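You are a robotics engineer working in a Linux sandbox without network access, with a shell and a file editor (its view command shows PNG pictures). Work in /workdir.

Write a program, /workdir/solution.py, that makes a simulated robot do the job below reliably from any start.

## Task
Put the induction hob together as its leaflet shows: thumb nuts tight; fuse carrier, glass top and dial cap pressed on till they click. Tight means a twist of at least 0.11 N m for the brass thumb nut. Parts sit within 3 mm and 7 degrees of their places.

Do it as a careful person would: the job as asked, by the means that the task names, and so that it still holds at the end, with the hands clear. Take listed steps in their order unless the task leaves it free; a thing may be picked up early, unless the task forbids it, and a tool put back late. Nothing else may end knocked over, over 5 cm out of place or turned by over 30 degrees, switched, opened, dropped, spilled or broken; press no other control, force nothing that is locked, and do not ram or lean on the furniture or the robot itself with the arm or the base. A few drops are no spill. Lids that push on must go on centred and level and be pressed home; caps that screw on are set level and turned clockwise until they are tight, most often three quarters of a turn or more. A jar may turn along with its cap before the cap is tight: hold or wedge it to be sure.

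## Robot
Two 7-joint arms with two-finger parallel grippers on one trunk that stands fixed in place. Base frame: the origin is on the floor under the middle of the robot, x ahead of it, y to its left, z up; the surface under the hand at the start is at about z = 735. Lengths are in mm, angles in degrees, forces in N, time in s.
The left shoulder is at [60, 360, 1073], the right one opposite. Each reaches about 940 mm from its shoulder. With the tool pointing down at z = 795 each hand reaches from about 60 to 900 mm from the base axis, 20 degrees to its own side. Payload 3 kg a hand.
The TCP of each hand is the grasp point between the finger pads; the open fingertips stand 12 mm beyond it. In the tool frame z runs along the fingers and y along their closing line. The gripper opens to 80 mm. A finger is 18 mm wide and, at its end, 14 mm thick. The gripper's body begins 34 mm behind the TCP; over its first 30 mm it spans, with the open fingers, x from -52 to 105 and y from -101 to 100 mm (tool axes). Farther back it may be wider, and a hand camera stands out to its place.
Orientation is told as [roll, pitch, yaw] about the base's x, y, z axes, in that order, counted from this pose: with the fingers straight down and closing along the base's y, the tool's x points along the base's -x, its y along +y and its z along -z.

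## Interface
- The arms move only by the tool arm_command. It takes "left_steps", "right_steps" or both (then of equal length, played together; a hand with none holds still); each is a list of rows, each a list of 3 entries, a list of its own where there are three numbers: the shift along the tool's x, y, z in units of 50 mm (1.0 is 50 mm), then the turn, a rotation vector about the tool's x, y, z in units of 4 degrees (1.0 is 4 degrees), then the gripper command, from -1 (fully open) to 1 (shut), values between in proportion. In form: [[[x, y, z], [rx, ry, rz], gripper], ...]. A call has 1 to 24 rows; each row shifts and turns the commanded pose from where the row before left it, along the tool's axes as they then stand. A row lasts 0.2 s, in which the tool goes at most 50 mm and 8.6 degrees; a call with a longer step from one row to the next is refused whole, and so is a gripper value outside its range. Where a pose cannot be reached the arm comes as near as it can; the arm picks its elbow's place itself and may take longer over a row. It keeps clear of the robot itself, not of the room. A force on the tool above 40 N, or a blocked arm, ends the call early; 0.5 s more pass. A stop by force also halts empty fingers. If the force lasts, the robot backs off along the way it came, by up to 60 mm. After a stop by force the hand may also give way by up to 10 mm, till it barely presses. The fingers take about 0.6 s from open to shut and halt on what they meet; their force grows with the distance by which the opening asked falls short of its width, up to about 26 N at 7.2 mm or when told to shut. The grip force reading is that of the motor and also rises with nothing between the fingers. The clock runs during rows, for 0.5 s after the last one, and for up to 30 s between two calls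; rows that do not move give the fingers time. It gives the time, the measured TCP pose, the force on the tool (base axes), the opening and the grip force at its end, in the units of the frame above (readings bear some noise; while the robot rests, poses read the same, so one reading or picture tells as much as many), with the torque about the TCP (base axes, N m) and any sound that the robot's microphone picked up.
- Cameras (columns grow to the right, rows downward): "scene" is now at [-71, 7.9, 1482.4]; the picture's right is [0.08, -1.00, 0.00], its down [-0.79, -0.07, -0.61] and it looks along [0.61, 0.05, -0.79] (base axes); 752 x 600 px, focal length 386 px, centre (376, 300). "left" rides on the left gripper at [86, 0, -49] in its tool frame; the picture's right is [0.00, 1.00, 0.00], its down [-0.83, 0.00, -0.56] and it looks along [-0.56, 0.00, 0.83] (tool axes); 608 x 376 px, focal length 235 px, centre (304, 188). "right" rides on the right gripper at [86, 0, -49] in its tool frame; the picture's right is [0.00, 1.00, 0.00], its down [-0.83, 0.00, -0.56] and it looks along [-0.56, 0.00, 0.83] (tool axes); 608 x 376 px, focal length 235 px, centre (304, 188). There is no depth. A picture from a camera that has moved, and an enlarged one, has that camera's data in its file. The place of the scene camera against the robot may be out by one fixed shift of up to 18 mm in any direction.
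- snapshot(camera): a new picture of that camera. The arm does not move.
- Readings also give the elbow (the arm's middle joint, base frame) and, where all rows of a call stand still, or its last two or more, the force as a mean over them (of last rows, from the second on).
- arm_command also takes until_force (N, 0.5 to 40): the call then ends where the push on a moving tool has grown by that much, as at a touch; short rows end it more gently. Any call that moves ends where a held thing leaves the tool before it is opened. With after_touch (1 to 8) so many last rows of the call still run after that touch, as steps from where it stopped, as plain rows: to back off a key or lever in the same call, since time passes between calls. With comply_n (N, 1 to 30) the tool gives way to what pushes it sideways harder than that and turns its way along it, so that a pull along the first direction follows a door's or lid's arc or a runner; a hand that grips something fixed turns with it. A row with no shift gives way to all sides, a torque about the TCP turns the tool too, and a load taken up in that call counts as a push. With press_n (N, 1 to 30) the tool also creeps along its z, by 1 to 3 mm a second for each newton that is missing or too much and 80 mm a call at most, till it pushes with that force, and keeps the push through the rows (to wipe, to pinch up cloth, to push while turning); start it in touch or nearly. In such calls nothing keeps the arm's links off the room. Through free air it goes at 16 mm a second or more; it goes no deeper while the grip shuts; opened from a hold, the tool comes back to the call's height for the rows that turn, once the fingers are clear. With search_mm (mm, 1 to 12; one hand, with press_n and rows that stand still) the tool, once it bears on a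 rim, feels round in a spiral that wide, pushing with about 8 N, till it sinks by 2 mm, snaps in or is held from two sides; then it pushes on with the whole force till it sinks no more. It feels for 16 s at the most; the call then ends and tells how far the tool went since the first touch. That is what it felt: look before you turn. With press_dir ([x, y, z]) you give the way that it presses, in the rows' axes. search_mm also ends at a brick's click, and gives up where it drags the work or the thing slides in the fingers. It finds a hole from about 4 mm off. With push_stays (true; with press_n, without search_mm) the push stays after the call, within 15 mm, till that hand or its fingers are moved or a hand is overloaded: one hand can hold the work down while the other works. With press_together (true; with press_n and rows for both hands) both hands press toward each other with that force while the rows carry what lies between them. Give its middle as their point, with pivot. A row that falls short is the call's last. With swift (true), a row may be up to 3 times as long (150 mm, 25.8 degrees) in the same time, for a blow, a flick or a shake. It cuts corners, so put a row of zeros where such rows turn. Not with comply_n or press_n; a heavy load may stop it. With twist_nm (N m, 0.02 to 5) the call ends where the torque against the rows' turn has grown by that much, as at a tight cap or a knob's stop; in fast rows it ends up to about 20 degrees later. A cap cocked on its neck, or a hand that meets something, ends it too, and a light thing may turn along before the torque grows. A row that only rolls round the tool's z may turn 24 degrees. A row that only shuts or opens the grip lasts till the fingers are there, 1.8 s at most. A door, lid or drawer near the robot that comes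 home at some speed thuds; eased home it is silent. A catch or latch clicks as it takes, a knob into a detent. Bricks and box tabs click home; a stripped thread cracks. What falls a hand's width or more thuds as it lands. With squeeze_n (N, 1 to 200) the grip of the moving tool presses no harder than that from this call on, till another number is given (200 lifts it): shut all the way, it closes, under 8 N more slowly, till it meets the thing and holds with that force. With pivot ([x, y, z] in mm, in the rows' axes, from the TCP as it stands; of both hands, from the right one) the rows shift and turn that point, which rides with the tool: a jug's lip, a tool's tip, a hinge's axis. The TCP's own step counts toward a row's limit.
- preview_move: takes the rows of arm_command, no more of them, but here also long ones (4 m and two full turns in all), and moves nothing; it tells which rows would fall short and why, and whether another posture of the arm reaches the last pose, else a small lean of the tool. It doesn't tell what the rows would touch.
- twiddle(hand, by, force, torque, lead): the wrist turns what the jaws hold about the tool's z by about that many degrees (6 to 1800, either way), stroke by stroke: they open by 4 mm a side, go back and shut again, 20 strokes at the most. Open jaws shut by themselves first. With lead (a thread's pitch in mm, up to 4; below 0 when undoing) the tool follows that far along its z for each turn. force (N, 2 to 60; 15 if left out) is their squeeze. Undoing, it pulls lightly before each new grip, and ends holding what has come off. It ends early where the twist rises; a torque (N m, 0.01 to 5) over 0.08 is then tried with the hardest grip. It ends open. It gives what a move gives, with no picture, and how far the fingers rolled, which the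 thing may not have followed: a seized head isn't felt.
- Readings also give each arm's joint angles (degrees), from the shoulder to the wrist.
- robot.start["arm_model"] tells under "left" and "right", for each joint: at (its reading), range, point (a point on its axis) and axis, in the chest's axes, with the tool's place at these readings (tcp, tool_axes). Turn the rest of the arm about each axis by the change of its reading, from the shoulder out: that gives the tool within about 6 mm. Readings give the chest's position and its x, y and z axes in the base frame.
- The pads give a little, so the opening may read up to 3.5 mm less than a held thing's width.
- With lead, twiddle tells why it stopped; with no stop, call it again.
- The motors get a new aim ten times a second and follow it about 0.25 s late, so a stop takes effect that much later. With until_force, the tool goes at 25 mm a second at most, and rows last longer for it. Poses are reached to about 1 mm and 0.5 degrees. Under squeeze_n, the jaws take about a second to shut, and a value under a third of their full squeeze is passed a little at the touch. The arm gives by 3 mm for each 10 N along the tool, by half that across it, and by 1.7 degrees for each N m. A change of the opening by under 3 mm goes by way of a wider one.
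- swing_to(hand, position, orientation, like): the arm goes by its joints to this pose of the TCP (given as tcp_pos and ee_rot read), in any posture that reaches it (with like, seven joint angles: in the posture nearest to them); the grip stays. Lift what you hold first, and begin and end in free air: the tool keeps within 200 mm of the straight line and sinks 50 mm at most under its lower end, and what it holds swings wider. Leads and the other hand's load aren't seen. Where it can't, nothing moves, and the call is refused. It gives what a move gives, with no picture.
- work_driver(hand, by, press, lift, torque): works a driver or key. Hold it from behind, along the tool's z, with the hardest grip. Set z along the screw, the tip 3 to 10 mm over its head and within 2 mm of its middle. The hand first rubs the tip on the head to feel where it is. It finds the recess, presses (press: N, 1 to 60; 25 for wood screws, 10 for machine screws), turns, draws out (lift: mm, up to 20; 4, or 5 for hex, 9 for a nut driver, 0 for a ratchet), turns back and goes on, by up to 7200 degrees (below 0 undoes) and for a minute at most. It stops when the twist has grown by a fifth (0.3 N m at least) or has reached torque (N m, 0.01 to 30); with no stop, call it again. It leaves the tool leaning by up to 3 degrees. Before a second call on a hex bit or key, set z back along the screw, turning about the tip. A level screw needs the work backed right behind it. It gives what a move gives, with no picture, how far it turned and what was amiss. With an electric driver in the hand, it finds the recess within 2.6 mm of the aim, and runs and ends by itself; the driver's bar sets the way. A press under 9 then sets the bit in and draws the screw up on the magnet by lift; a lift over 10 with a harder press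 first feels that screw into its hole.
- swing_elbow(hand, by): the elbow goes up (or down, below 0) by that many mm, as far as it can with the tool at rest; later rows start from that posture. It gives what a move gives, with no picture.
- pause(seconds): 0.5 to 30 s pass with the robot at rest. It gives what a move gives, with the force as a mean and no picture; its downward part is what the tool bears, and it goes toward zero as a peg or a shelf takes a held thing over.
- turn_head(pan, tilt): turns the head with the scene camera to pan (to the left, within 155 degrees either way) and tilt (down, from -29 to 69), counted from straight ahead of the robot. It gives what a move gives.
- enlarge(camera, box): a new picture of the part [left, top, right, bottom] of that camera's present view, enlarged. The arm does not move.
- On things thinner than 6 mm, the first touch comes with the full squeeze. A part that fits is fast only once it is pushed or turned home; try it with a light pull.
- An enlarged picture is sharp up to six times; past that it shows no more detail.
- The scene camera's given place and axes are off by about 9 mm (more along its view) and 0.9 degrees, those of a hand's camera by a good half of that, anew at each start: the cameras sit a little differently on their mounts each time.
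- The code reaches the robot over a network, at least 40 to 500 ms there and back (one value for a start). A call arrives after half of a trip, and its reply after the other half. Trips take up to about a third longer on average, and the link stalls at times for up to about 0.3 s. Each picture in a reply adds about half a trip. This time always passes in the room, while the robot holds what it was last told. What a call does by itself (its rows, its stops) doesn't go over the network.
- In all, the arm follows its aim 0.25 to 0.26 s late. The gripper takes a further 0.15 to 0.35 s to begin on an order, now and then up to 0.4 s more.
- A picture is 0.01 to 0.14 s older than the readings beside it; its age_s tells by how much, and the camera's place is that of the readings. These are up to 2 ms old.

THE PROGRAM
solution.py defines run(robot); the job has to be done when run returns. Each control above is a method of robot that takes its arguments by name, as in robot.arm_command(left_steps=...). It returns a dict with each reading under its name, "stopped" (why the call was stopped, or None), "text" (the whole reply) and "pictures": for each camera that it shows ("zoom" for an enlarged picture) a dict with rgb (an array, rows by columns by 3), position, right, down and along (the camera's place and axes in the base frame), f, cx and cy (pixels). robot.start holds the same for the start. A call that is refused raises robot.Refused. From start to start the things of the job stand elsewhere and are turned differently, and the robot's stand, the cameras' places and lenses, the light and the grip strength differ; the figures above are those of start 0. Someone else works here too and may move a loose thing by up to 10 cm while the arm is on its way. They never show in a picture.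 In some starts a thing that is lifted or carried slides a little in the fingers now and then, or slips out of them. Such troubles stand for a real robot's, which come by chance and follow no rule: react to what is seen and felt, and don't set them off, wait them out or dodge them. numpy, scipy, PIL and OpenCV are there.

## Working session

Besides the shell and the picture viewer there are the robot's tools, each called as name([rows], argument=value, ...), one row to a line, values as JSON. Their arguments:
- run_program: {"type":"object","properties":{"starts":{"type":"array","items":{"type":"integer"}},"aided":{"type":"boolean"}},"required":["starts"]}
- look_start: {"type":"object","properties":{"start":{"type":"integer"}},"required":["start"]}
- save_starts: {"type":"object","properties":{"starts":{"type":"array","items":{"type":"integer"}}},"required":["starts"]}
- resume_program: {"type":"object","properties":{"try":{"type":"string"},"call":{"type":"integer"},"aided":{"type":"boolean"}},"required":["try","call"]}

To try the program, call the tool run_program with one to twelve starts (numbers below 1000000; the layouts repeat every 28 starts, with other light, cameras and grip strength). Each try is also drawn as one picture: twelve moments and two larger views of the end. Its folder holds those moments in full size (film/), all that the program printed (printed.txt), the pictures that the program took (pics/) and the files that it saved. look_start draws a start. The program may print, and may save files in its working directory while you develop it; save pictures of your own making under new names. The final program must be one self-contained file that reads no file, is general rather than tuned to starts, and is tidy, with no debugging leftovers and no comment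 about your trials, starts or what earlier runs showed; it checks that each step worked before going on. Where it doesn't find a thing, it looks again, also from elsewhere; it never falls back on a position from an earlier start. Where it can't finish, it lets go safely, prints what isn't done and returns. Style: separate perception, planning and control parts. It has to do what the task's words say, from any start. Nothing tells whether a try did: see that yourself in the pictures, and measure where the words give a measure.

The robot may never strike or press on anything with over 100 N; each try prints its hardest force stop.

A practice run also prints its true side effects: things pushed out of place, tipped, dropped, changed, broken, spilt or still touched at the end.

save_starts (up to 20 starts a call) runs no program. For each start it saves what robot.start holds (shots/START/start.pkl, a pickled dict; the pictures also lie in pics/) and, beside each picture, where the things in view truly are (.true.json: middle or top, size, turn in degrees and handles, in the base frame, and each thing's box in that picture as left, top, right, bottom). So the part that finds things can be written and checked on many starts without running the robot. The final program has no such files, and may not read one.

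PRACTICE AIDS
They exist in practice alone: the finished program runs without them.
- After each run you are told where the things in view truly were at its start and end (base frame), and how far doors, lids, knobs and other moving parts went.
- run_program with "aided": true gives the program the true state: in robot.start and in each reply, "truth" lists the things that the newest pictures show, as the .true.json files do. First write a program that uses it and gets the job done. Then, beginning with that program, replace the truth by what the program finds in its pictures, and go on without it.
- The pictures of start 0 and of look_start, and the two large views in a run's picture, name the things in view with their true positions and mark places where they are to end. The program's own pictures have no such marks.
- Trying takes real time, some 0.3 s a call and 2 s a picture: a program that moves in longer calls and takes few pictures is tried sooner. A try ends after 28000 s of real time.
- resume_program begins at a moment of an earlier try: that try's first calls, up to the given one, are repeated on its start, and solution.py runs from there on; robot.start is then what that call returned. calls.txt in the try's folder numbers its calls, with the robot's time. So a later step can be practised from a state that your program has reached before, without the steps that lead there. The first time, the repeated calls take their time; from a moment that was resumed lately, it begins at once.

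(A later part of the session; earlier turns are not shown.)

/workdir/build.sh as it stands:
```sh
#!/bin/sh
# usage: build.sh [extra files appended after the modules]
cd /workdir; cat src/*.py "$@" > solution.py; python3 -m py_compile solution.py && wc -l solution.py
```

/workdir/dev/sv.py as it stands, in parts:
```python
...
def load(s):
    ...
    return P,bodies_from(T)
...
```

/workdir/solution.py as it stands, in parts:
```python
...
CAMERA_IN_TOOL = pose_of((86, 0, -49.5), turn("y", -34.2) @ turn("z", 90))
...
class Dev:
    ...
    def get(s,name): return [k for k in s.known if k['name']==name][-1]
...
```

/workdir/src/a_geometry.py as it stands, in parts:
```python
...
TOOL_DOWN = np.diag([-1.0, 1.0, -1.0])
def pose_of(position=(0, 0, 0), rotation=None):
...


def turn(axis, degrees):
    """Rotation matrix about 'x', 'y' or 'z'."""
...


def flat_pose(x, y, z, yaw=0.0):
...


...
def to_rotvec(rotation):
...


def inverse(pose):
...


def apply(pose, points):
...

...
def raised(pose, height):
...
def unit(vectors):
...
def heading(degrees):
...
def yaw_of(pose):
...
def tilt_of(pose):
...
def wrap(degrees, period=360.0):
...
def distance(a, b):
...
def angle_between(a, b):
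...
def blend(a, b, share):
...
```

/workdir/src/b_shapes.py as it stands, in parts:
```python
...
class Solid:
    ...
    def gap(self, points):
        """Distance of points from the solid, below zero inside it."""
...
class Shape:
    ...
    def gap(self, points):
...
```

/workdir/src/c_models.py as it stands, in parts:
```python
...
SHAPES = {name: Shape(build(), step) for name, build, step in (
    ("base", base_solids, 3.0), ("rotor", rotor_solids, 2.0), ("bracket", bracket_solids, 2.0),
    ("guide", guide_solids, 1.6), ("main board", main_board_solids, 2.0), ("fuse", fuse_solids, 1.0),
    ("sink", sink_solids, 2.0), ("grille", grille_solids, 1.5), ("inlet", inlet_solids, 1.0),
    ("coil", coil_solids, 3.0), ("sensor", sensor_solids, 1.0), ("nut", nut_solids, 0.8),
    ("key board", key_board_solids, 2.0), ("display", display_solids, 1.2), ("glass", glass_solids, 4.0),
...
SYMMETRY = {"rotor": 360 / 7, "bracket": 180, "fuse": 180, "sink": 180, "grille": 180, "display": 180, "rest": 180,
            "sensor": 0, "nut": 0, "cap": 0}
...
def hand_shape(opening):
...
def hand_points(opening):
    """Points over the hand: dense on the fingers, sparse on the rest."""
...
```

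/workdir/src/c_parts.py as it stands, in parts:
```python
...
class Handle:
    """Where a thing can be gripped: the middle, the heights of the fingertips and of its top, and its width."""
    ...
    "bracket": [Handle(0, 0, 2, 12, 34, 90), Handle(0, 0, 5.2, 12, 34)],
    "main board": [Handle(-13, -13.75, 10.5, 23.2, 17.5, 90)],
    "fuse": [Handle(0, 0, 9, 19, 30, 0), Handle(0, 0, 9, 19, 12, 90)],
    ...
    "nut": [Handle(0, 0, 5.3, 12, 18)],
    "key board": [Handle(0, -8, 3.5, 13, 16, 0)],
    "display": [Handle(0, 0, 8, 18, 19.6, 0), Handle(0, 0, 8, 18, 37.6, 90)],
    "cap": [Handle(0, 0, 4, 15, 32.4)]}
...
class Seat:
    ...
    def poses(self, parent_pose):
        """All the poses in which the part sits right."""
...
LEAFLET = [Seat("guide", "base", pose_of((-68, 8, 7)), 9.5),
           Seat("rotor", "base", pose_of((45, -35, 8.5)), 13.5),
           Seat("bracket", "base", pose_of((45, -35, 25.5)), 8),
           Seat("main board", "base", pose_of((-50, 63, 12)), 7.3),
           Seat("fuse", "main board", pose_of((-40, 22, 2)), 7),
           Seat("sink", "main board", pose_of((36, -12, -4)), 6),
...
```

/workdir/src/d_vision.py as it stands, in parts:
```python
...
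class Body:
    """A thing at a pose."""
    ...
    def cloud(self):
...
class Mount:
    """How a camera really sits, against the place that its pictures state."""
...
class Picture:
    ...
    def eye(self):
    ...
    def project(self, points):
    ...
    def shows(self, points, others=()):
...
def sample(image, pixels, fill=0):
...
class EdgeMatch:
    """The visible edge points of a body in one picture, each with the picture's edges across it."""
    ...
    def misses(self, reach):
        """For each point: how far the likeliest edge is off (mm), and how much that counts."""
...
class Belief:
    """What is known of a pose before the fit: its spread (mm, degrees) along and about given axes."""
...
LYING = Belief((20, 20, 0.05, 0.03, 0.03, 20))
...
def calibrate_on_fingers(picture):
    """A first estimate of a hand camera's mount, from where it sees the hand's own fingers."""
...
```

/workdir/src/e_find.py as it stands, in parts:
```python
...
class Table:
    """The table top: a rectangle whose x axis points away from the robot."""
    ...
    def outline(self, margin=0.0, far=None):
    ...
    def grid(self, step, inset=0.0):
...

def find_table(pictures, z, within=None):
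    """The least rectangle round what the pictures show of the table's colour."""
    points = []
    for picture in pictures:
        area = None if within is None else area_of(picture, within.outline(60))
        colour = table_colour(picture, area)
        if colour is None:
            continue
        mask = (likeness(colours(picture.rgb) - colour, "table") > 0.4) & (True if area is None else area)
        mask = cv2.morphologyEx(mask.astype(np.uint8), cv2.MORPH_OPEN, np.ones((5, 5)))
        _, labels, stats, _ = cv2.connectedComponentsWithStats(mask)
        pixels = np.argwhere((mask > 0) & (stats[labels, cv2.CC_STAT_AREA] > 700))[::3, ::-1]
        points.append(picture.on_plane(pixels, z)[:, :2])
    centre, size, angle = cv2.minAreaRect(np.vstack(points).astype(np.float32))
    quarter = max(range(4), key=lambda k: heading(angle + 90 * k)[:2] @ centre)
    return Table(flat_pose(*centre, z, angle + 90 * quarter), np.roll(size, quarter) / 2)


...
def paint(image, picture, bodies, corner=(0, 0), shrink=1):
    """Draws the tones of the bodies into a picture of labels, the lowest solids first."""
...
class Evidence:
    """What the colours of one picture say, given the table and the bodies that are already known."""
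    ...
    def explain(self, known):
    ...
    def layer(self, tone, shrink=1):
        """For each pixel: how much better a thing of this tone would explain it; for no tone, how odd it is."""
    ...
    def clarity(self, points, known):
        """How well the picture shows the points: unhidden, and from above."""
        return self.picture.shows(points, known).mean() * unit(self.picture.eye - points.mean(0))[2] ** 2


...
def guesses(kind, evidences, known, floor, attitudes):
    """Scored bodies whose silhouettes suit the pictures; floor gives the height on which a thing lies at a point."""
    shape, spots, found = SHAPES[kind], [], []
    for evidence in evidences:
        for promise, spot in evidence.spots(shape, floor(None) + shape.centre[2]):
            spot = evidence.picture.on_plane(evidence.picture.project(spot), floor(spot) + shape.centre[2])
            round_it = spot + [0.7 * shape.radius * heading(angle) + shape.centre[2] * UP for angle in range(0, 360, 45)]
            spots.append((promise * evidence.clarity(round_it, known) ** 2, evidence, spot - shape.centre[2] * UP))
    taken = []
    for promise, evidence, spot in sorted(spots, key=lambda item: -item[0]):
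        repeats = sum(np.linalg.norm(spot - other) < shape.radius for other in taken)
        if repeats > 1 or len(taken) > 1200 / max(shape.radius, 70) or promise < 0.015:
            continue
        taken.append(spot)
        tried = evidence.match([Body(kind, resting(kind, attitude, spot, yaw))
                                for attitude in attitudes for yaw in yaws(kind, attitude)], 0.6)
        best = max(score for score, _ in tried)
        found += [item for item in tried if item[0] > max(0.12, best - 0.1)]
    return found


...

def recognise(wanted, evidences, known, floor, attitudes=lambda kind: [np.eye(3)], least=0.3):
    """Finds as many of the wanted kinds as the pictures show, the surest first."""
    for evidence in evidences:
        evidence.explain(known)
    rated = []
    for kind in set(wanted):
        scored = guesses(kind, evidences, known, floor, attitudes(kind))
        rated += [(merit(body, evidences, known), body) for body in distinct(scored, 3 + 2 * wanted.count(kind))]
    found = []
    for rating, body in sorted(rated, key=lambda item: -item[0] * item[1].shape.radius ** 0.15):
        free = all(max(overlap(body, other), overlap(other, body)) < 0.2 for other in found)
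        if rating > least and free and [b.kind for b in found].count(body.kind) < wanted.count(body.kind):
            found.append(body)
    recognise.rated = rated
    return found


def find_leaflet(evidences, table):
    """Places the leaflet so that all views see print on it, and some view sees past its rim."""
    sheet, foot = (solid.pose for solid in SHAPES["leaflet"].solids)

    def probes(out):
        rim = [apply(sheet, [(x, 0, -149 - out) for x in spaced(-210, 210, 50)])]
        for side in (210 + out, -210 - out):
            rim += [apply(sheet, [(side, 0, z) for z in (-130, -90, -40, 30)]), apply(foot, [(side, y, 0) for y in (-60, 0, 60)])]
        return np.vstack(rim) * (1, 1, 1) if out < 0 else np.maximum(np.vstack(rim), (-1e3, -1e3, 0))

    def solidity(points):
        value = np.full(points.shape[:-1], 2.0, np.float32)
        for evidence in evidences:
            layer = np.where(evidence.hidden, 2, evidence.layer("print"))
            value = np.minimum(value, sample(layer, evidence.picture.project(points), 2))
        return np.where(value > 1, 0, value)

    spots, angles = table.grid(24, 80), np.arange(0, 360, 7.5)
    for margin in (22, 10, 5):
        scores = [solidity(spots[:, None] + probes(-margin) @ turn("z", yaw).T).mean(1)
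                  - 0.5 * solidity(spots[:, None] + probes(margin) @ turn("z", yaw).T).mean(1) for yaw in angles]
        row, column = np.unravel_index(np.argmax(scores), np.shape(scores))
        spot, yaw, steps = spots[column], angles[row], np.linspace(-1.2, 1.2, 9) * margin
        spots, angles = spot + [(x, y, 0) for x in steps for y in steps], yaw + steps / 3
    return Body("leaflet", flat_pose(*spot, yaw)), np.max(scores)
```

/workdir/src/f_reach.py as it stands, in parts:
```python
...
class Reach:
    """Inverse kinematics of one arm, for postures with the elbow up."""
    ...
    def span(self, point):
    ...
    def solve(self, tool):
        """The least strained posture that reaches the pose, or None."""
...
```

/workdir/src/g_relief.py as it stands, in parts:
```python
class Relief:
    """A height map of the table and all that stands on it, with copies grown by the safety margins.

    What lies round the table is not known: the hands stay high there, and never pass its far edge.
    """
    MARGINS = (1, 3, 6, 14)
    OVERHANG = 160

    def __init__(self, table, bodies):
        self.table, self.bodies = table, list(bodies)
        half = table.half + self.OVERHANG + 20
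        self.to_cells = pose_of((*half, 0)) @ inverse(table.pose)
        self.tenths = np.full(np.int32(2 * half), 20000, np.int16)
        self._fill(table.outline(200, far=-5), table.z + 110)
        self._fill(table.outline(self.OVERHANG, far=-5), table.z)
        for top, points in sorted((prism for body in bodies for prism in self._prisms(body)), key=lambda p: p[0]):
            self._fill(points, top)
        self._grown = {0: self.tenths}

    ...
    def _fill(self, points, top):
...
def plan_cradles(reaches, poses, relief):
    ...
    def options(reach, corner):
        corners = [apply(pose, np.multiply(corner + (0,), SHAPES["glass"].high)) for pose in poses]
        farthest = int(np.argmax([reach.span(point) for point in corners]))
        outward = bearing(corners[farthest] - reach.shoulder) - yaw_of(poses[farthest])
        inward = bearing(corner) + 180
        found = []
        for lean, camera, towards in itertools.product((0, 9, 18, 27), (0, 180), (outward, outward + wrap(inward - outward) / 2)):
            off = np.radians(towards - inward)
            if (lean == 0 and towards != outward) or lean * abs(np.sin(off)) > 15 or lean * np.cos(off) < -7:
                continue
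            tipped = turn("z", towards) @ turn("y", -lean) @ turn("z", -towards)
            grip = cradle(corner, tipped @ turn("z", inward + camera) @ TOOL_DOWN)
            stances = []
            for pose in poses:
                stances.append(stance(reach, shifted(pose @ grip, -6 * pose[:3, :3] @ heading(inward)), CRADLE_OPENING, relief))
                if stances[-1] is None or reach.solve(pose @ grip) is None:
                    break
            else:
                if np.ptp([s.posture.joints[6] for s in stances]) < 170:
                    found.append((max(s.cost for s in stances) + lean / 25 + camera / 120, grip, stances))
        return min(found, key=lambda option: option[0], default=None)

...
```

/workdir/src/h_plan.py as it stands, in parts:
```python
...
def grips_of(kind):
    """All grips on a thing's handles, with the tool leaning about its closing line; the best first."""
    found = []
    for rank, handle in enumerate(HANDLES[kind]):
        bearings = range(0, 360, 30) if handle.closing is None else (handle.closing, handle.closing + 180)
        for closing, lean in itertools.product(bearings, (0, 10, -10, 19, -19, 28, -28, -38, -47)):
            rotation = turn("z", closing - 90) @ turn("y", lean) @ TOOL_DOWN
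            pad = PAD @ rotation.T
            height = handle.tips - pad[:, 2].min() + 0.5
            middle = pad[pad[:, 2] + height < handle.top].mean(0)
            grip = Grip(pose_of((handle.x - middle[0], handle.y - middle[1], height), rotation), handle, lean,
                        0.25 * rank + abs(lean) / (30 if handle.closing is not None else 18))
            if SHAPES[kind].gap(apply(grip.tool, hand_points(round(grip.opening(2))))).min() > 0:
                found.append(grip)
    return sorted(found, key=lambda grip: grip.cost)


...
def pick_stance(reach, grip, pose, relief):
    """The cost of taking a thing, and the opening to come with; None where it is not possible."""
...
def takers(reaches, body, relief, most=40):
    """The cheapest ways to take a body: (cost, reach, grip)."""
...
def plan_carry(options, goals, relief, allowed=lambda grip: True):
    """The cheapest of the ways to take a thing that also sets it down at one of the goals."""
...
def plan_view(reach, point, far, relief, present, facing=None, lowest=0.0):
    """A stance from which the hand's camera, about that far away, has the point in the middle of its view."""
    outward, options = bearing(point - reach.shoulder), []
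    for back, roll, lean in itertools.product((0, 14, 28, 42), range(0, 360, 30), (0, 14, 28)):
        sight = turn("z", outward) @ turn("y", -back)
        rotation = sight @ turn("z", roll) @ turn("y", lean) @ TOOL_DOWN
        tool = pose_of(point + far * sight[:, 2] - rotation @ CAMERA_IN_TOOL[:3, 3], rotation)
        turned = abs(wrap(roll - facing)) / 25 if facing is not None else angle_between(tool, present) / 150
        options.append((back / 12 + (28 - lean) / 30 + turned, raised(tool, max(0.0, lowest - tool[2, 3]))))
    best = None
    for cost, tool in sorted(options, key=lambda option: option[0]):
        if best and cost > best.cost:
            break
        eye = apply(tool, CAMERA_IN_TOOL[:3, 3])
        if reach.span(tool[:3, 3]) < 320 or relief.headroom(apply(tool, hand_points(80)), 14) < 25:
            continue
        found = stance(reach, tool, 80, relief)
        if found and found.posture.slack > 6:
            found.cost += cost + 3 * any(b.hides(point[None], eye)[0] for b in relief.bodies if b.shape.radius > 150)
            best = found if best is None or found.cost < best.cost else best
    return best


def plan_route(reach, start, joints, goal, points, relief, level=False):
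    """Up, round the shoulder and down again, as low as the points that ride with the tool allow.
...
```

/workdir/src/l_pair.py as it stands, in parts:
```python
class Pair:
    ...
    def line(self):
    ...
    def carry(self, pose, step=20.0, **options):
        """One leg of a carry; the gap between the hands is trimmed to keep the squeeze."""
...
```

```bash
cd /workdir; python3 - <<'E'
s=open('src/h_plan.py').read()
s=s.replace("(0, 10, -10, 19, -19, 28, -28, -38, -47)","(0, 10, -10, 19, -19, 28, -28, 38, 47)")
s=s.replace("range(0, 360, 30), (0, 14, 28)):","range(0, 360, 30), (14, 24, 34)):").replace("(28 - lean) / 30 + turned","(34 - lean) / 40 + turned")
open('src/h_plan.py','w').write(s)
s=open('src/c_parts.py').read()
s=s.replace("Handle(0, 0, 8, 18, 37.6, 90)],","Handle(0, 0, 14.4, 18, 37.6, 90, 3.5)],")
s+='''

def attitudes(kind):
    """The ways in which a part may stand; those on a row of pegs may also lean to either side."""
    axis, angle = {"sink": ("x", 20), "display": ("y", 31)}.get(kind, (None, 0))
    return [np.eye(3)] + ([turn(axis, angle)] if axis else [])
'''
open('src/c_parts.py','w').write(s)
s=open('src/e_find.py').read()
s=s.replace("attitudes=lambda kind: [np.eye(3)], least","attitudes=attitudes, least")
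s=s.replace("    return Body(\"leaflet\", flat_pose(*spot, yaw)), np.max(scores)","    return Body(\"leaflet\", flat_pose(*spot, yaw)) if np.max(scores) > 0.5 else None")
s=s.replace("return np.vstack(rim) * (1, 1, 1) if out < 0 else np.maximum(np.vstack(rim), (-1e3, -1e3, 0))","return np.maximum(np.vstack(rim), (-np.inf, -np.inf, 0))")
s=s.replace('''        """How well the picture shows the points: unhidden, and from above."""
        return self.picture.shows(points, known).mean() * unit(self.picture.eye - points.mean(0))[2] ** 2
''','''        """How well the picture shows the points: unhidden, large, and from above."""
        way = self.picture.eye - points.mean(0)
        sharp = min(3.0, self.picture.focal / np.linalg.norm(way))
        return self.picture.shows(points, known).mean() ** 2 * unit(way)[2] ** 2 * sharp ** 0.5
''')
s=s.replace("promise * evidence.clarity(round_it, known) ** 2","promise * evidence.clarity(round_it, known)").replace("or promise < 0.015:","or promise < 0.02:")
s=s.replace("def recognise(wanted, evidences, known, floor, attitudes=attitudes, least=0.3):\n    \"\"\"Finds as many of the wanted kinds as the pictures show, the surest first.\"\"\"","def recognise(wanted, evidences, known, floor, attitudes=attitudes, least=0.3):\n    \"\"\"Finds as many of the wanted kinds as the pictures show, the surest first: {body: merit}.\"\"\"")
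s=s.replace("    found = []\n    for rating, body in sorted(rated","    found = {}\n    for rating, body in sorted(rated").replace("            found.append(body)\n    recognise","            found[body] = rating\n    recognise")
s+='''

def odd_spots(evidences, table, known):
    """Places on the table where every view shows something that the known bodies do not explain."""
    step = 3
    xs, ys = (np.arange(8 - half, half - 8, step) for half in table.half)
    points = apply(table.pose, np.stack([*np.meshgrid(xs, ys), np.full((len(ys), len(xs)), 6.0)], -1))
    least = np.full(points.shape[:2], 2.0, np.float32)
    for evidence in evidences:
        evidence.explain(known)
        covered = evidence.hidden | (paint(np.zeros(evidence.hidden.shape, np.uint8), evidence.picture, known) > 0)
        least = np.minimum(least, sample(np.where(covered, 2, evidence.layer(None)), evidence.picture.project(points), 2))
    mask = cv2.morphologyEx(np.uint8((least > 0.75) & (least <= 1)), cv2.MORPH_OPEN, np.ones((2, 2)))
    _, labels, stats, _ = cv2.connectedComponentsWithStats(mask)
    areas = stats[1:, cv2.CC_STAT_AREA] * step ** 2
    return [points[labels == k + 1].mean(0) for k in np.argsort(-areas) if areas[k] > 130]
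'''
open('src/e_find.py','w').write(s)
s=open('src/g_relief.py').read()
s=s.replace("def __init__(self, table, bodies):\n        self.table, self.bodies","def __init__(self, table, bodies, cover=0.0):\n        self.table, self.bodies")
s=s.replace("table.z + 110)","table.z + max(cover, 110))").replace("self._fill(table.outline(self.OVERHANG, far=-5), table.z)","self._fill(table.outline(self.OVERHANG, far=-5), table.z + cover)")
s=s.replace("the hands stay high there, and never pass its far edge.\n","the hands stay high there, and never pass its far edge.\n    Cover is the height up to which things not yet seen may stand on it.\n")
open('src/g_relief.py','w').write(s)
E
cat > src/e_scene.py <<'E'


class Scene:
    """What is known of the table and the things on it."""

    def __init__(self, table):
        self.table, self.bodies = table, []
        self.parents = {}  # for each thing that rides on another: that other

    def first(self, kind):
        return next((body for body in self.bodies if body.kind == kind), None)

    def loose(self, kind):
        return [body for body in self.bodies if body.kind == kind and body not in self.parents]

    def missing(self):
        """The kinds of the parts that have not been found."""
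        kinds = ["base"] + [seat.kind for seat in LEAFLET]
        for body in self.bodies:
            if body.kind in kinds:
                kinds.remove(body.kind)
        return kinds

    def family(self, body):
        """A body and all that rides on it."""
        return [body] + [member for child, parent in self.parents.items() if parent is body for member in self.family(child)]

    def without(self, *bodies):
        gone = [member for body in bodies for member in self.family(body)]
        return [body for body in self.bodies if body not in gone]

    def move(self, body, pose):
        change = pose @ inverse(body.pose)
        for member in self.family(body):
            member.pose = change @ member.pose

    def floor(self, point):
        """The height at which a part stands at this point: pegs sink into the rack."""
        rack = self.first("rack")
        in_rack = point is not None and rack is not None and rack.shape.gap(apply(inverse(rack.pose), point)) < 16
        return self.table.z + 3.0 * in_rack

    def belief(self, body, shift=20.0, turned=20.0):
        """How far a thing at rest may be from where it is thought to be."""
        tippy = len(attitudes(body.kind)) > 1 or tilt_of(body.pose) > 1
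        height = 3.0 if tippy or self.floor(body.centre) > self.table.z else 0.6
        return Belief((shift, shift, height, *[4.0 if tippy else 0.1] * 2, turned))

    def refit(self, body, pictures, belief, reaches=(3, 1.5, 0.7, 0.4), doubts=None):
        """Fits a body anew; it and its riders take the new pose if the pictures bear that out."""
        trial = Body(body.kind, body.pose)
        result = fit({trial: belief}, pictures, [b for b in self.bodies if b is not body], reaches)[trial]
        if result.seen > 0.04 and result.borne > (doubts or 0.42):
            self.move(body, trial.pose)
            return True
        return False
E
cat > src/k_hand.py <<'E'


# ======================================================================================
# Control: one hand's moves, grips and pictures
# ======================================================================================

class Trouble(Exception):
    """A step did not go as planned."""


class Link:
    """Passes calls to the robot, and keeps its newest readings and the sounds that it heard."""

    def __init__(self, robot):
        self.robot, self.readings, self.sounds = robot, robot.start, []

    def call(self, name, **arguments):
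        try:
            reply = getattr(self.robot, name)(**arguments)
        except self.robot.Refused as refusal:
            raise Trouble(f"{name} was refused: {refusal}") from refusal
        if "left_tcp_pos" in reply:
            self.readings = reply
        self.sounds += [line for line in reply["text"].splitlines() if line.startswith("heard")]
        return reply


class Hand:
    def __init__(self, link, side):
        self.link, self.side = link, side
        start = link.robot.start
        self.reach = Reach(side, start["arm_model"][side], start["chest position"])
        self.mount, self.bias = Mount(), np.zeros(3)
        self.asked = 80.0
        self.load = self.grip = self.hold = None  # the body held, the grip on it, and its pose in the tool's frame

    def reading(self, name):
        return np.array(self.link.readings[f"{self.side}_{name}"], float)

    @property
    def tool(self):
        """The tool's pose, in the same terms as the poses of this hand's camera."""
        rotation = Rotation.from_euler("xyz", self.reading("ee_rot"), degrees=True).as_matrix()
        return pose_of(self.reading("tcp_pos") - self.bias, rotation @ TOOL_DOWN)

    @property
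    def opening(self):
        return float(self.reading("gripper_width"))

    @property
    def holding(self):
        return self.load is not None and -4.5 < self.opening - self.grip.handle.width < 3 and self.opening > 0.5

    def row(self, shift=(0, 0, 0), rotvec=(0, 0, 0)):
        return [[float(v) / 50 for v in shift], [float(np.degrees(v)) / 4 for v in rotvec], 1 - self.asked / 40]

    def rows(self, path, step=48.0, count=1):
        """Rows that lead from the present pose through the path; count is the least number for each leg."""
        rows, last = [], self.tool
        for goal in path:
            pieces = max(distance(last, goal) / step, angle_between(last, goal) / min(8.4, step / 2))
            pieces, start = max(count, int(np.ceil(pieces))), last
            for share in np.arange(1, pieces + 1) / pieces:
                pose = blend(start, goal, share)
                change = inverse(last) @ pose
                rows.append(self.row(change[:3, 3], to_rotvec(change[:3, :3])))
                last = pose
        return rows

    def play(self, rows, **options):
        """Plays the rows, up to the first call that is stopped, and gives the last reply."""
        for first in range(0, len(rows), 24):
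            reply = self.link.call("arm_command", **{f"{self.side}_steps": rows[first:first + 24]}, **options)
            if reply["stopped"]:
                break
        return reply

    def move(self, *path, step=48.0, **options):
        return self.play(self.rows(path, step), **options)

    def jaws(self, opening, **options):
        self.asked = float(np.clip(opening, 0, 80))
        return self.play([self.row()], **options)

    def descend(self, goal, fine=0.3):
        """Comes down on the goal in steps, each of which corrects the last, and ends in line with it."""
        for height in (9, 3, 1.2, 0.5, 0):
            aim = raised(goal, height)
            if self.tool[2, 3] > aim[2, 3] or height == 0:
                here = raised(self.tool, aim[2, 3] - self.tool[2, 3])
                near = distance(here, aim) < 1
                self.move(blend(here, aim, 0.7 if near else 1.0), step=20)
                if height < 2 and np.linalg.norm((self.tool - goal)[:2, 3]) < fine and angle_between(self.tool, goal) < fine:
                    return

    def travel(self, goal, relief, points=None, level=False):
        """Goes to the goal over everything in between; points are those of the load, in the tool's frame."""
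        own = [hand_points(round(opening))[::2] for opening in (self.opening, self.asked)]
        points = np.vstack(own if points is None else [*own, points])
        route = plan_route(self.reach, self.tool, self.reading("joint angles"), goal, points, relief, level)
        if route is None:
            raise Trouble(f"the {self.side} hand finds no way to its goal")
        path, posture, smooth = route
        step = 25.0 if level else 48.0
        if smooth:
            reply = self.move(*path[:-1] or path, step=step)
        else:
            reply = self.move(path[0])
        over = path[max(0, len(path) - 2)]
        if reply["stopped"] and "force" in reply["stopped"]:
            raise Trouble(f"the {self.side} hand met something on its way")
        if distance(self.tool, over) > 12 or angle_between(self.tool, over) > 4:
            self.swing(over, posture, relief)
        if distance(self.tool, goal) > 4 or angle_between(self.tool, goal) > 2:
            self.move(goal, step=step)

    def swing(self, goal, posture, relief):
        """Goes by the joints, high above the table, where rows can't follow."""
        high = relief.table.z + 370
        over = raised(goal, max(0.0, high - goal[2, 3]))
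        self.move(raised(self.tool, max(0.0, high - self.tool[2, 3])))
        angles = Rotation.from_matrix(over[:3, :3] @ TOOL_DOWN).as_euler("xyz", degrees=True)
        self.link.call("swing_to", hand=self.side, position=(over[:3, 3] + self.bias).tolist(), orientation=angles.tolist(),
                       like=(self.reach.solve(over) or posture).joints.tolist())

    def picture(self, data):
        picture = Picture(data, self.mount)
        picture.screens = [Body("hand", picture.stated @ inverse(CAMERA_IN_TOOL), hand_shape(round(self.opening)))]
        return picture

    def snapshot(self):
        picture = self.picture(self.link.call("snapshot", camera=self.side)["pictures"][self.side])
        self.bias = self.bias + 0.6 * (self.tool - picture.screens[0].pose)[:3, 3]
        return picture

    def enlarge(self, whole, points, most=5.0):
        """An enlarged picture of the part of the whole view that holds the points."""
        size = np.array(whole.rgb.shape[1::-1])
        pixels = np.clip(whole.project(points), 0, size)
        extent = np.ceil(size * np.clip(((np.ptp(pixels, axis=0) + 4) / size).max(), 1 / most, 1))
        corner = np.clip(np.round((pixels.min(0) + pixels.max(0) - extent) / 2), 0, size - extent)
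        box_ = [int(v) for v in (*corner, *(corner + extent))]
        return self.picture(self.link.call("enlarge", camera=self.side, box=box_)["pictures"]["zoom"])

    def pictures(self, points, margin=8.0):
        """The whole view and, if the points take up little of it, an enlarged picture of them."""
        whole = self.snapshot()
        points = np.vstack([points + margin * heading(angle) for angle in range(0, 360, 90)])
        extent = np.ptp(np.clip(whole.project(points), 0, whole.rgb.shape[1::-1]), axis=0)
        small = 0 < (extent / whole.rgb.shape[1::-1]).max() < 0.7
        return [whole, self.enlarge(whole, points)] if small else [whole]
E
cat > src/m_look.py <<'E'


# ======================================================================================
# Control: looking with the hands' cameras
# ======================================================================================

class Crew:
    """The two hands and what they know. One hand works at a time, while the other waits aside."""
    TABLE_HEIGHT, TALLEST = 735.0, 280.0

    def __init__(self, robot):
        self.link = Link(robot)
        self.hands = [Hand(self.link, side) for side in ("left", "right")]
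        self.reaches = [hand.reach for hand in self.hands]
        self.scene, self.surveyed = None, False
        self._relief = None, None

    def relief(self, *without):
        bodies = self.scene.without(*without, *(hand.load for hand in self.hands if hand.load))
        state = [self.surveyed, *(np.round(body.pose[:3] * (100, 100, 100, 2)).tobytes() for body in bodies)]
        if state != self._relief[0]:
            self._relief = state, Relief(self.scene.table, bodies, 0 if self.surveyed else self.TALLEST)
        return self._relief[1]

    def park(self, hand):
        sign = hand.reach.sign
        aside = pose_of((350, -450 * sign, self.TABLE_HEIGHT + 390), turn("z", 90 * sign) @ TOOL_DOWN)
        if distance(hand.tool, aside) > 30:
            hand.asked = 80.0
            hand.travel(aside, self.relief())

    def use(self, reach):
        """The hand of that arm, once the other one is out of its way."""
        for hand in self.hands:
            if hand.reach is not reach:
                self.park(hand)
        return self.hands[self.reaches.index(reach)]

    def view(self, point, far, hands=None, **options):
        """Brings the hand that can do it best to look at a point; None if neither can."""
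        plans = [(plan_view(hand.reach, point, far, self.relief(), hand.tool, **options), hand) for hand in hands or self.hands]
        plans = [(plan.cost + hand.reach.span(point) / 400, plan.tool, hand) for plan, hand in plans if plan]
        if not plans:
            return None
        _, tool, hand = min(plans, key=lambda plan: plan[0])
        self.use(hand.reach).asked = 80.0
        hand.travel(tool, self.relief())
        return hand


class Survey:
    """Finds the table and everything on it, and calibrates the hands' cameras on the way."""

    def __init__(self, crew):
        self.crew, self.pictures = crew, []

    def run(self):
        crew = self.crew
        crew.scene = scene = Scene(find_table([Picture(crew.link.robot.start["pictures"]["scene"], Mount())], crew.TABLE_HEIGHT))
        for hand in crew.hands:
            picture = hand.snapshot()
            calibrate_on_fingers(hand.enlarge(picture, picture.screens[0].cloud))
        self.overview()
        scene.table = find_table(self.pictures, scene.table.z, scene.table)
        evidences = [Evidence(picture, scene.table) for picture in self.pictures]
        for kind, height in (("glass", SHAPES["rest"].high[2]), ("base", 0)):
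            found = recognise([kind], evidences, scene.bodies, lambda _: scene.table.z + height, least=0.2)
            if not found:
                raise Trouble(f"the {kind} is not to be seen")
            scene.bodies += found
        for evidence in evidences:
            evidence.explain(scene.bodies)
        leaflet = find_leaflet(evidences, scene.table)
        if leaflet:
            fit({leaflet: LYING}, self.pictures, scene.bodies, (6, 3, 1.5))
            scene.bodies.append(leaflet)
        crew.surveyed = True
        self.calibrate()
        scene.bodies.append(Body("rest", raised(scene.first("glass").pose, -SHAPES["rest"].high[2])))
        scene.bodies += recognise(["coil", "main board", "key board", "rack"], evidences, scene.bodies, scene.floor)
        merits = recognise(scene.missing(), evidences, scene.bodies, scene.floor)
        scene.bodies += [body for body in merits if merits[body] > 0.55]
        for spot in odd_spots(evidences, scene.table, scene.bodies)[:10]:
            if min(body.shape.gap(apply(inverse(body.pose), spot)) for body in scene.bodies) > 5:
                self.inspect(spot)

    def overview(self):
        crew, points = self.crew, []
        for point in crew.scene.table.grid(330):
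            reach = min(crew.reaches, key=lambda arm: arm.span(point))
            point = point - max(0.0, reach.span(point) - 800) * unit((point - reach.shoulder) * (1, 1, 0))
            if all(np.linalg.norm(point - other) > 130 for _, other in points):
                points.append((crew.reaches.index(reach), point))
        for side, point in sorted(points, key=lambda item: (item[0], item[1][0])):
            hand = crew.view(point, 400, [crew.hands[side]], lowest=crew.scene.table.z + crew.TALLEST + 45)
            if hand:
                self.pictures.append(hand.snapshot())

    def calibrate(self):
        """Each hand looks at the glass from several sides; that fixes its camera's mount and the table's height."""
        crew, scene = self.crew, self.crew.scene
        glass, base = scene.first("glass"), scene.first("base")
        for hand in crew.hands:
            for facing, far, along in ((90, 290, 0), (0, 200, 60), (-90, 290, -60), (-150, 220, 0)):
                if crew.view(apply(glass.pose, (along, 0, 30)), far, [hand], facing=-hand.reach.sign * facing):
                    self.pictures.append(hand.snapshot())
        fit(dict.fromkeys((glass, base), Belief((20, 20, 3, 0.1, 0.1, 5))), self.pictures, scene.bodies,
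            (6, 3, 1.5, 0.8), [hand.mount for hand in crew.hands])
        scene.table.pose[2, 3] = glass.pose[2, 3] - SHAPES["rest"].high[2]

    def inspect(self, spot):
        """Takes a close look at a spot and adds the missing parts that it shows."""
        scene = self.crew.scene
        hand = self.crew.view(spot, 190)
        if hand:
            evidences = [Evidence(picture, scene.table) for picture in hand.pictures(spot[None], 60)]
            scene.bodies += recognise(scene.missing(), evidences[-1:], scene.bodies, scene.floor, least=0.35)
E
cat > src/n_handle.py <<'E'


# ======================================================================================
# Control: taking, carrying and seating a part
# ======================================================================================

class Moved(Trouble):
    """A thing is not where it was thought to be."""


class Handler:
    def __init__(self, crew):
        self.crew, self.scene = crew, crew.scene

    def take(self, body, carry):
        """Looks at a thing from just above, grips it and lifts it a little."""
        crew, scene, grip = self.crew, self.scene, carry.grip
        hand, planned = crew.use(carry.reach), body.pose
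        hand.asked = pick_stance(carry.reach, grip, body.pose, crew.relief(body))[1]
        hand.travel(raised(body.pose @ grip.tool, 70), crew.relief())
        if not scene.refit(body, hand.pictures(body.cloud), scene.belief(body), (6, 3, 1.5, 0.7, 0.4)):
            raise Moved(f"the {body.kind} is not where it was")
        if SYMMETRY.get(body.kind) == 0:
            body.pose = pose_of(body.pose[:3, 3], planned[:3, :3])
        if pick_stance(carry.reach, grip, body.pose, crew.relief(body)) is None:
            raise Trouble(f"the {body.kind} can't be gripped as planned")
        goal = body.pose @ grip.tool
        clear = body.shape.high[2] - grip.handle.tips + 3
        hand.move(raised(goal, clear + 6))
        hand.move(raised(goal, clear))
        if hand.move(goal, step=3, until_force=6)["stopped"]:
            raise Trouble(f"the fingers met something beside the {body.kind}")
        hand.load, hand.grip, hand.hold = body, grip, inverse(hand.tool) @ body.pose
        hand.jaws(0)
        hand.hold[1, 3] = inverse(grip.tool)[1, 3]
        if not hand.holding:
            raise Trouble(f"the fingers missed the {body.kind}")
        hand.move(raised(hand.tool, 14), step=4)
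        self.see_load(hand, hand.pictures(apply(hand.tool @ hand.hold, body.shape.hull), 3))

    def see_load(self, hand, pictures):
        """Finds how the load sits in the fingers."""
        body, tool = hand.load, pictures[0].screens[0].pose
        self.scene.move(body, tool @ hand.hold)
        middle = inverse(hand.hold)[:3, 3]
        if not (hand.holding and self.scene.refit(body, pictures, Belief((0.5, 0.5, 0.5, 0.4, 1.0, 1.0), tool[:3, :3]), (2, 1, 0.5, 0.3))):
            raise Trouble(f"the {body.kind} left the fingers")
        hand.hold = inverse(tool) @ body.pose

    def bring(self, hand, pose):
        body = hand.load
        hand.travel(pose @ inverse(hand.hold), self.crew.relief(), apply(hand.hold, body.shape.cloud[::5]), body.kind == "base")

    def let_go(self, hand, height=60):
        body, grip = hand.load, hand.grip
        self.scene.move(body, hand.tool @ hand.hold)
        hand.jaws(grip.opening(2.5))
        hand.load = None
        hand.move(raised(hand.tool, 22), step=6)
        hand.move(raised(hand.tool, height - 22))

    def set_down(self, body, carry):
        """Carries a thing to a flat place."""
        self.take(body, carry)
        hand = self.crew.use(carry.reach)
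        self.bring(hand, raised(carry.goal, 20))
        self.see_load(hand, hand.pictures(apply(hand.tool @ hand.hold, body.shape.hull), 3))
        goal = carry.goal @ inverse(hand.hold)
        hand.descend(raised(goal, 4), 1.0)
        hand.move(raised(goal, -4), step=1, until_force=3)
        self.let_go(hand)
        self.scene.move(body, pose_of((*body.pose[:2, 3], carry.goal[2, 3]), turn("z", yaw_of(body.pose))))
        self.scene.refit(body, hand.pictures(body.cloud), self.scene.belief(body))

    def seat(self, body, seat, carry):
        """Carries a part over its seat, lines it up by sight and lowers it home."""
        scene = self.scene
        parent = scene.first(seat.parent)
        wanted = inverse(parent.pose) @ carry.goal
        self.take(body, carry)
        hand = self.crew.use(carry.reach)
        self.bring(hand, raised(carry.goal, seat.entry + 22))
        for height in (22, 7):
            hand.descend(raised(parent.pose @ wanted, seat.entry + height) @ inverse(hand.hold), 2.0)
            pictures = hand.pictures(np.vstack([apply(pose, body.shape.hull) for pose in (hand.tool @ hand.hold, parent.pose @ wanted)]), 12)
            self.see_load(hand, pictures)
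            self.see_parent(parent, pictures)
            if SYMMETRY.get(body.kind, 360) < 90:
                wanted = pose_of(wanted[:3, 3], turn("z", yaw_of(inverse(parent.pose) @ body.pose)))
        goal = parent.pose @ wanted @ inverse(hand.hold)
        hand.descend(raised(goal, seat.entry + 1.5))
        self.lower(hand, seat, goal)
        self.let_go(hand, 45)
        scene.move(body, parent.pose @ wanted)
        scene.parents[body] = parent
        pictures = hand.pictures(body.cloud, 12)
        self.see_parent(parent, pictures)
        scene.refit(body, pictures, Belief((2, 2, 3, 3, 3, 3)))

    def see_parent(self, parent, pictures):
        base = self.scene.first("base")
        if not self.scene.refit(base, pictures, Belief((5, 5, 1.5, 0.2, 0.2, 3))):
            raise Moved("the base is not where it was")
        if parent is not base:
            self.scene.refit(parent, pictures, Belief((1, 1, 0.5, 0.3, 0.3, 0.7)), (1.5, 0.7, 0.4))

    def lower(self, hand, seat, goal):
        short = hand.grip.handle.short
        reply = hand.move(raised(goal, seat.entry - 3), step=0.8, until_force=2.5)
        if not reply["stopped"]:
            reply = hand.move(raised(goal, short + 2.5), step=2, until_force=4)
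        if not reply["stopped"]:
            hand.move(raised(goal, short or -3), step=1, until_force=4)
E
cat > dev/harness.py <<'E'


import json, time, traceback
NAMES={'hob base':'base','hob fan rotor':'rotor','hob fan bracket':'bracket','air guide':'guide','hob main board':'main board','hob heat sink':'sink','mains inlet':'inlet','vent grille':'grille','hob coil':'coil','green key board':'key board','display module':'display','red fuse carrier':'fuse','brass thumb nut':'nut','hob glass top':'glass','hob dial cap':'cap','heat sensor':'sensor','hob parts rack':'rack','glass rest':'rest'}
def lines(o): return [l for l in o['text'].split('\n') if not l.startswith(('left_','right_','clock','chest','head','left joints','right joints','stopped','picture')) and l.strip()]
def show(pose): return ' '.join(f'{v:.1f}' for v in np.r_[pose[:3,3],Rotation.from_matrix(pose[:3,:3]).as_euler('xyz',degrees=True)])
class DEV: n=0; pics=0; truth=[]; clock=0; log=None; t0=time.process_time()
def log(*a):
    DEV.log=DEV.log or open('log.txt','w'); print(f'[{DEV.n} {DEV.clock:.0f}s]',*a,file=DEV.log,flush=True)
_call=Link.call
def _logged(self,name,**k):
    DEV.n+=1
    o=_call(self,name,**k); DEV.clock=o.get('clock',DEV.clock)
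    if o.get('truth'): DEV.truth=o['truth']
    if name not in('snapshot','enlarge'):
        opts={a:b for a,b in k.items() if 'steps' not in a and a not in('like','orientation','position')}; L=[l for l in lines(o) if 'ran' not in l[:5]]
        side='left' if 'left_steps' in k or k.get('hand')=='left' else 'right'
        if opts or L or o['stopped']: log('  .',name[:5],side[0],opts,'z',o[side+'_tcp_pos'][2],'F',o[side+'_force'],'w',o[side+'_gripper_width'],o['stopped'] or '',*L)
    return o
Link.call=_logged
def overlay(pic,body,others):
    im=((pic.rgb[...,::-1]/255.)**.7*255).astype('uint8'); m=EdgeMatch(body,pic,others,1.0)
    if len(m.pixels):
        for q,o in zip(m.pixels,m.misses(.7)[1]>.14): cv2.circle(im,(int(q[0]*16),int(q[1]*16)),10,(255,255,0) if o else (255,0,255),-1,cv2.LINE_AA,4)
    return im
_refit=Scene.refit; _fit=fit
def _logfit(beliefs,*a,**k):
    r=_fit(beliefs,*a,**k); DEV.last=r; return r
fit=_logfit
def _logrefit(self,body,pictures,*a,**k):
    before=body.pose; ok=_refit(self,body,pictures,*a,**k); (trial,r),=DEV.last.items(); DEV.pics+=1
    cv2.imwrite(f'f{DEV.n:04d}_{body.kind[:5].replace(" ","")}.jpg',np.hstack([overlay(p,trial,[b for b in self.bodies if b is not body]) for p in pictures[-2:]]),[1,80])
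    log('  fit',body.kind,'OK' if ok else 'FAIL',f'seen {r.seen:.2f} borne {r.borne:.2f} d',show(inverse(before)@trial.pose)); return ok
Scene.refit=_logrefit
def truth_vs(body):
    T=[t for t in DEV.truth if NAMES.get(t['name'])==body.kind]
    if not T: return ''
    t=min(T,key=lambda t:np.linalg.norm(np.subtract(t['centre'],body.centre))); return f"vs truth {np.round(body.centre-t['centre'],1)} yaw {wrap(yaw_of(body.pose)-t['yaw'],SYMMETRY.get(body.kind,360) or 1):.1f} tilt {t['tilt']}"
def save_state(crew,name='state.json'):
    sc=crew.scene; json.dump(dict(n=DEV.n,table=[sc.table.pose.tolist(),sc.table.half.tolist()],bodies=[(b.kind,b.pose.tolist(),sc.bodies.index(sc.parents[b]) if b in sc.parents else None) for b in sc.bodies],hands=[(h.mount.offset.tolist(),h.bias.tolist(),h.asked) for h in crew.hands]),open(name,'w'))
def load_state(crew,path):
    d=json.load(open(path)); crew.scene=sc=Scene(Table(*map(np.array,d['table']))); sc.bodies=[Body(k,np.array(p)) for k,p,_ in d['bodies']]
    sc.parents={b:sc.bodies[r[2]] for b,r in zip(sc.bodies,d['bodies']) if r[2] is not None}; crew.surveyed=True; DEV.n=d['n']
    for h,(m,b,a) in zip(crew.hands,d['hands']): h.mount.offset,h.bias,h.asked=np.array(m),np.array(b),a
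E
cat > dev/t4.py <<'E'
def run(robot):
    crew=Crew(robot)
    try:
        S=Survey(crew); S.run(); sc=crew.scene; save_state(crew,'s_survey.json')
        log('missing',sc.missing(),'table',sc.table.z,[show(h.mount.offset) for h in crew.hands],'cpu',time.process_time()-DEV.t0)
        H=Handler(crew); base,glass=sc.first('base'),sc.first('glass')
        goals=[glass.pose@flat_pose(0,0,30.5,a) for a in (0,180)]
        c=plan_carry(takers(crew.reaches,base,crew.relief(base)),goals,crew.relief(base)); log('base',c.reach.sign,c.grip.lean,c.cost)
        H.set_down(base,c); log('base on glass',show(inverse(glass.pose)@base.pose),truth_vs(base)); save_state(crew,'s_base.json')
        for seat in LEAFLET[:4]:
            b=sc.loose(seat.kind)[0]; par=sc.first(seat.parent); rel=crew.relief(b)
            c=plan_carry(takers(crew.reaches,b,rel),seat.poses(par.pose),rel); log(seat.kind,c and (c.reach.sign,c.grip.lean,round(c.cost,2)))
            if c: H.seat(b,seat,c); log('SEATED',seat.kind,show(inverse(par.pose@seat.pose)@b.pose),truth_vs(b)); save_state(crew,f's_{seat.kind[:4]}.json')
    except Exception: log(traceback.format_exc()[-700:])
    for h in crew.hands:
        if h.load is None: crew.park(h)
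    log('cpu',time.process_time()-DEV.t0)
E
./build.sh dev/harness.py dev/t4.py
```

```text
2008 solution.py
```

run_program(starts=[0,2], aided=true)

```text
start 0: the program ran to its end; ended at 298 s after 182 calls; force stops 0; side effects: none; picture: runs/018_start0/film.png
truly, at the start (base frame, mm): hob base middle [689.0, 343.0, 761.0], turned -135.0 degrees; hob fan rotor middle [759.0, -249.0, 743.0], turned 5.0 degrees; hob fan bracket middle [587.0, 443.0, 741.0], turned -133.0 degrees; air guide middle [765.0, 15.0, 748.0], turned -132.0 degrees; hob main board middle [635.0, -121.0, 746.0], turned -132.0 degrees; hob heat sink middle [634.0, 1.0, 753.0], turned -136.0 degrees; mains inlet middle [238.0, 104.0, 745.0], turned 27.0 degrees; vent grille middle [800.0, -57.0, 747.0], turned -177.0 degrees; hob coil middle [845.0, 197.0, 744.0], turned -134.0 degrees; green key board middle [670.0, -190.0, 752.0], turned -45.0 degrees; display module middle [724.0, 55.0, 744.0], turned 133.0 degrees; red fuse carrier middle [837.0, -155.0, 744.0], turned 79.0 degrees; brass thumb nut middle [430.0, 322.0, 741.0], turned -18.0 degrees; brass thumb nut middle [455.0, 365.0, 741.0], turned 101.0 degrees; hob glass top middle [458.0, 93.0, 778.0], turned -138.0 degrees; hob dial cap middle [322.0, 223.0, 743.0], turned -46.0 degrees
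truly, at the end (base frame, mm): hob base middle [458.0, 94.0, 820.0], turned -138.0 degrees; hob fan rotor middle [401.0, 89.0, 810.0], turned -79.0 degrees; hob fan bracket middle [401.0, 89.0, 825.0], turned -138.0 degrees; air guide middle [513.0, 134.0, 814.0], turned -138.0 degrees; hob main board middle [590.0, -166.0, 746.0], turned -135.0 degrees; hob heat sink middle [634.0, 1.0, 753.0], turned -136.0 degrees; mains inlet middle [238.0, 104.0, 745.0], turned 27.0 degrees; vent grille middle [800.0, -57.0, 747.0], turned -177.0 degrees; hob coil middle [845.0, 197.0, 744.0], turned -134.0 degrees; green key board middle [670.0, -190.0, 752.0], turned -45.0 degrees; display module middle [724.0, 55.0, 744.0], turned 133.0 degrees; red fuse carrier middle [837.0, -155.0, 744.0], turned 79.0 degrees; brass thumb nut middle [430.0, 322.0, 741.0], turned -18.0 degrees; brass thumb nut middle [455.0, 365.0, 741.0], turned 101.0 degrees; hob glass top middle [458.0, 93.0, 778.0], turned -138.0 degrees; hob dial cap middle [322.0, 223.0, 743.0], turned -46.0 degrees

start 2: the program ran to its end; ended at 130 s after 68 calls; force stops 0; side effects: hob base is still touched; picture: runs/018_start2/film.png
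truly, at the start (base frame, mm): hob base middle [834.0, -304.0, 761.0], turned -180.0 degrees; hob fan rotor middle [666.0, -530.0, 743.0], turned 175.0 degrees; hob fan bracket middle [789.0, -122.0, 741.0], turned 12.0 degrees; air guide middle [631.0, -636.0, 748.0], turned 14.0 degrees; hob main board middle [459.0, -580.0, 746.0], turned 173.0 degrees; hob heat sink middle [430.0, -774.0, 749.0], turned 178.0 degrees; mains inlet middle [548.0, -140.0, 745.0], turned -100.0 degrees; vent grille middle [619.0, -725.0, 747.0], turned 140.0 degrees; hob coil middle [833.0, -518.0, 744.0], turned -178.0 degrees; heat sensor middle [368.0, -485.0, 743.0], turned -114.0 degrees; green key board middle [465.0, -662.0, 752.0], turned -91.0 degrees; display module middle [339.0, -594.0, 744.0], turned 19.0 degrees; red fuse carrier middle [421.0, -146.0, 744.0], turned 63.0 degrees; brass thumb nut middle [486.0, -114.0, 741.0], turned -128.0 degrees; brass thumb nut middle [610.0, -154.0, 741.0], turned 44.0 degrees; hob glass top middle [502.0, -320.0, 778.0], turned -180.0 degrees
truly, at the end (base frame, mm): hob base middle [832.0, -305.0, 774.0], turned 175.0 degrees; hob fan rotor middle [666.0, -530.0, 743.0], turned 175.0 degrees; hob fan bracket middle [789.0, -122.0, 741.0], turned 12.0 degrees; air guide middle [631.0, -636.0, 748.0], turned 14.0 degrees; hob main board middle [459.0, -580.0, 746.0], turned 173.0 degrees; mains inlet middle [548.0, -140.0, 745.0], turned -100.0 degrees; vent grille middle [619.0, -725.0, 747.0], turned 140.0 degrees; hob coil middle [833.0, -518.0, 744.0], turned -178.0 degrees; heat sensor middle [368.0, -485.0, 743.0], turned -114.0 degrees; green key board middle [465.0, -662.0, 752.0], turned -91.0 degrees; display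 module middle [339.0, -594.0, 744.0], turned 19.0 degrees; red fuse carrier middle [421.0, -146.0, 744.0], turned 63.0 degrees; brass thumb nut middle [486.0, -114.0, 741.0], turned -128.0 degrees; brass thumb nut middle [610.0, -154.0, 741.0], turned 44.0 degrees; hob glass top middle [502.0, -320.0, 778.0], turned -180.0 degrees; hob dial cap middle [485.0, -156.0, 743.0], turned -180.0 degrees
```

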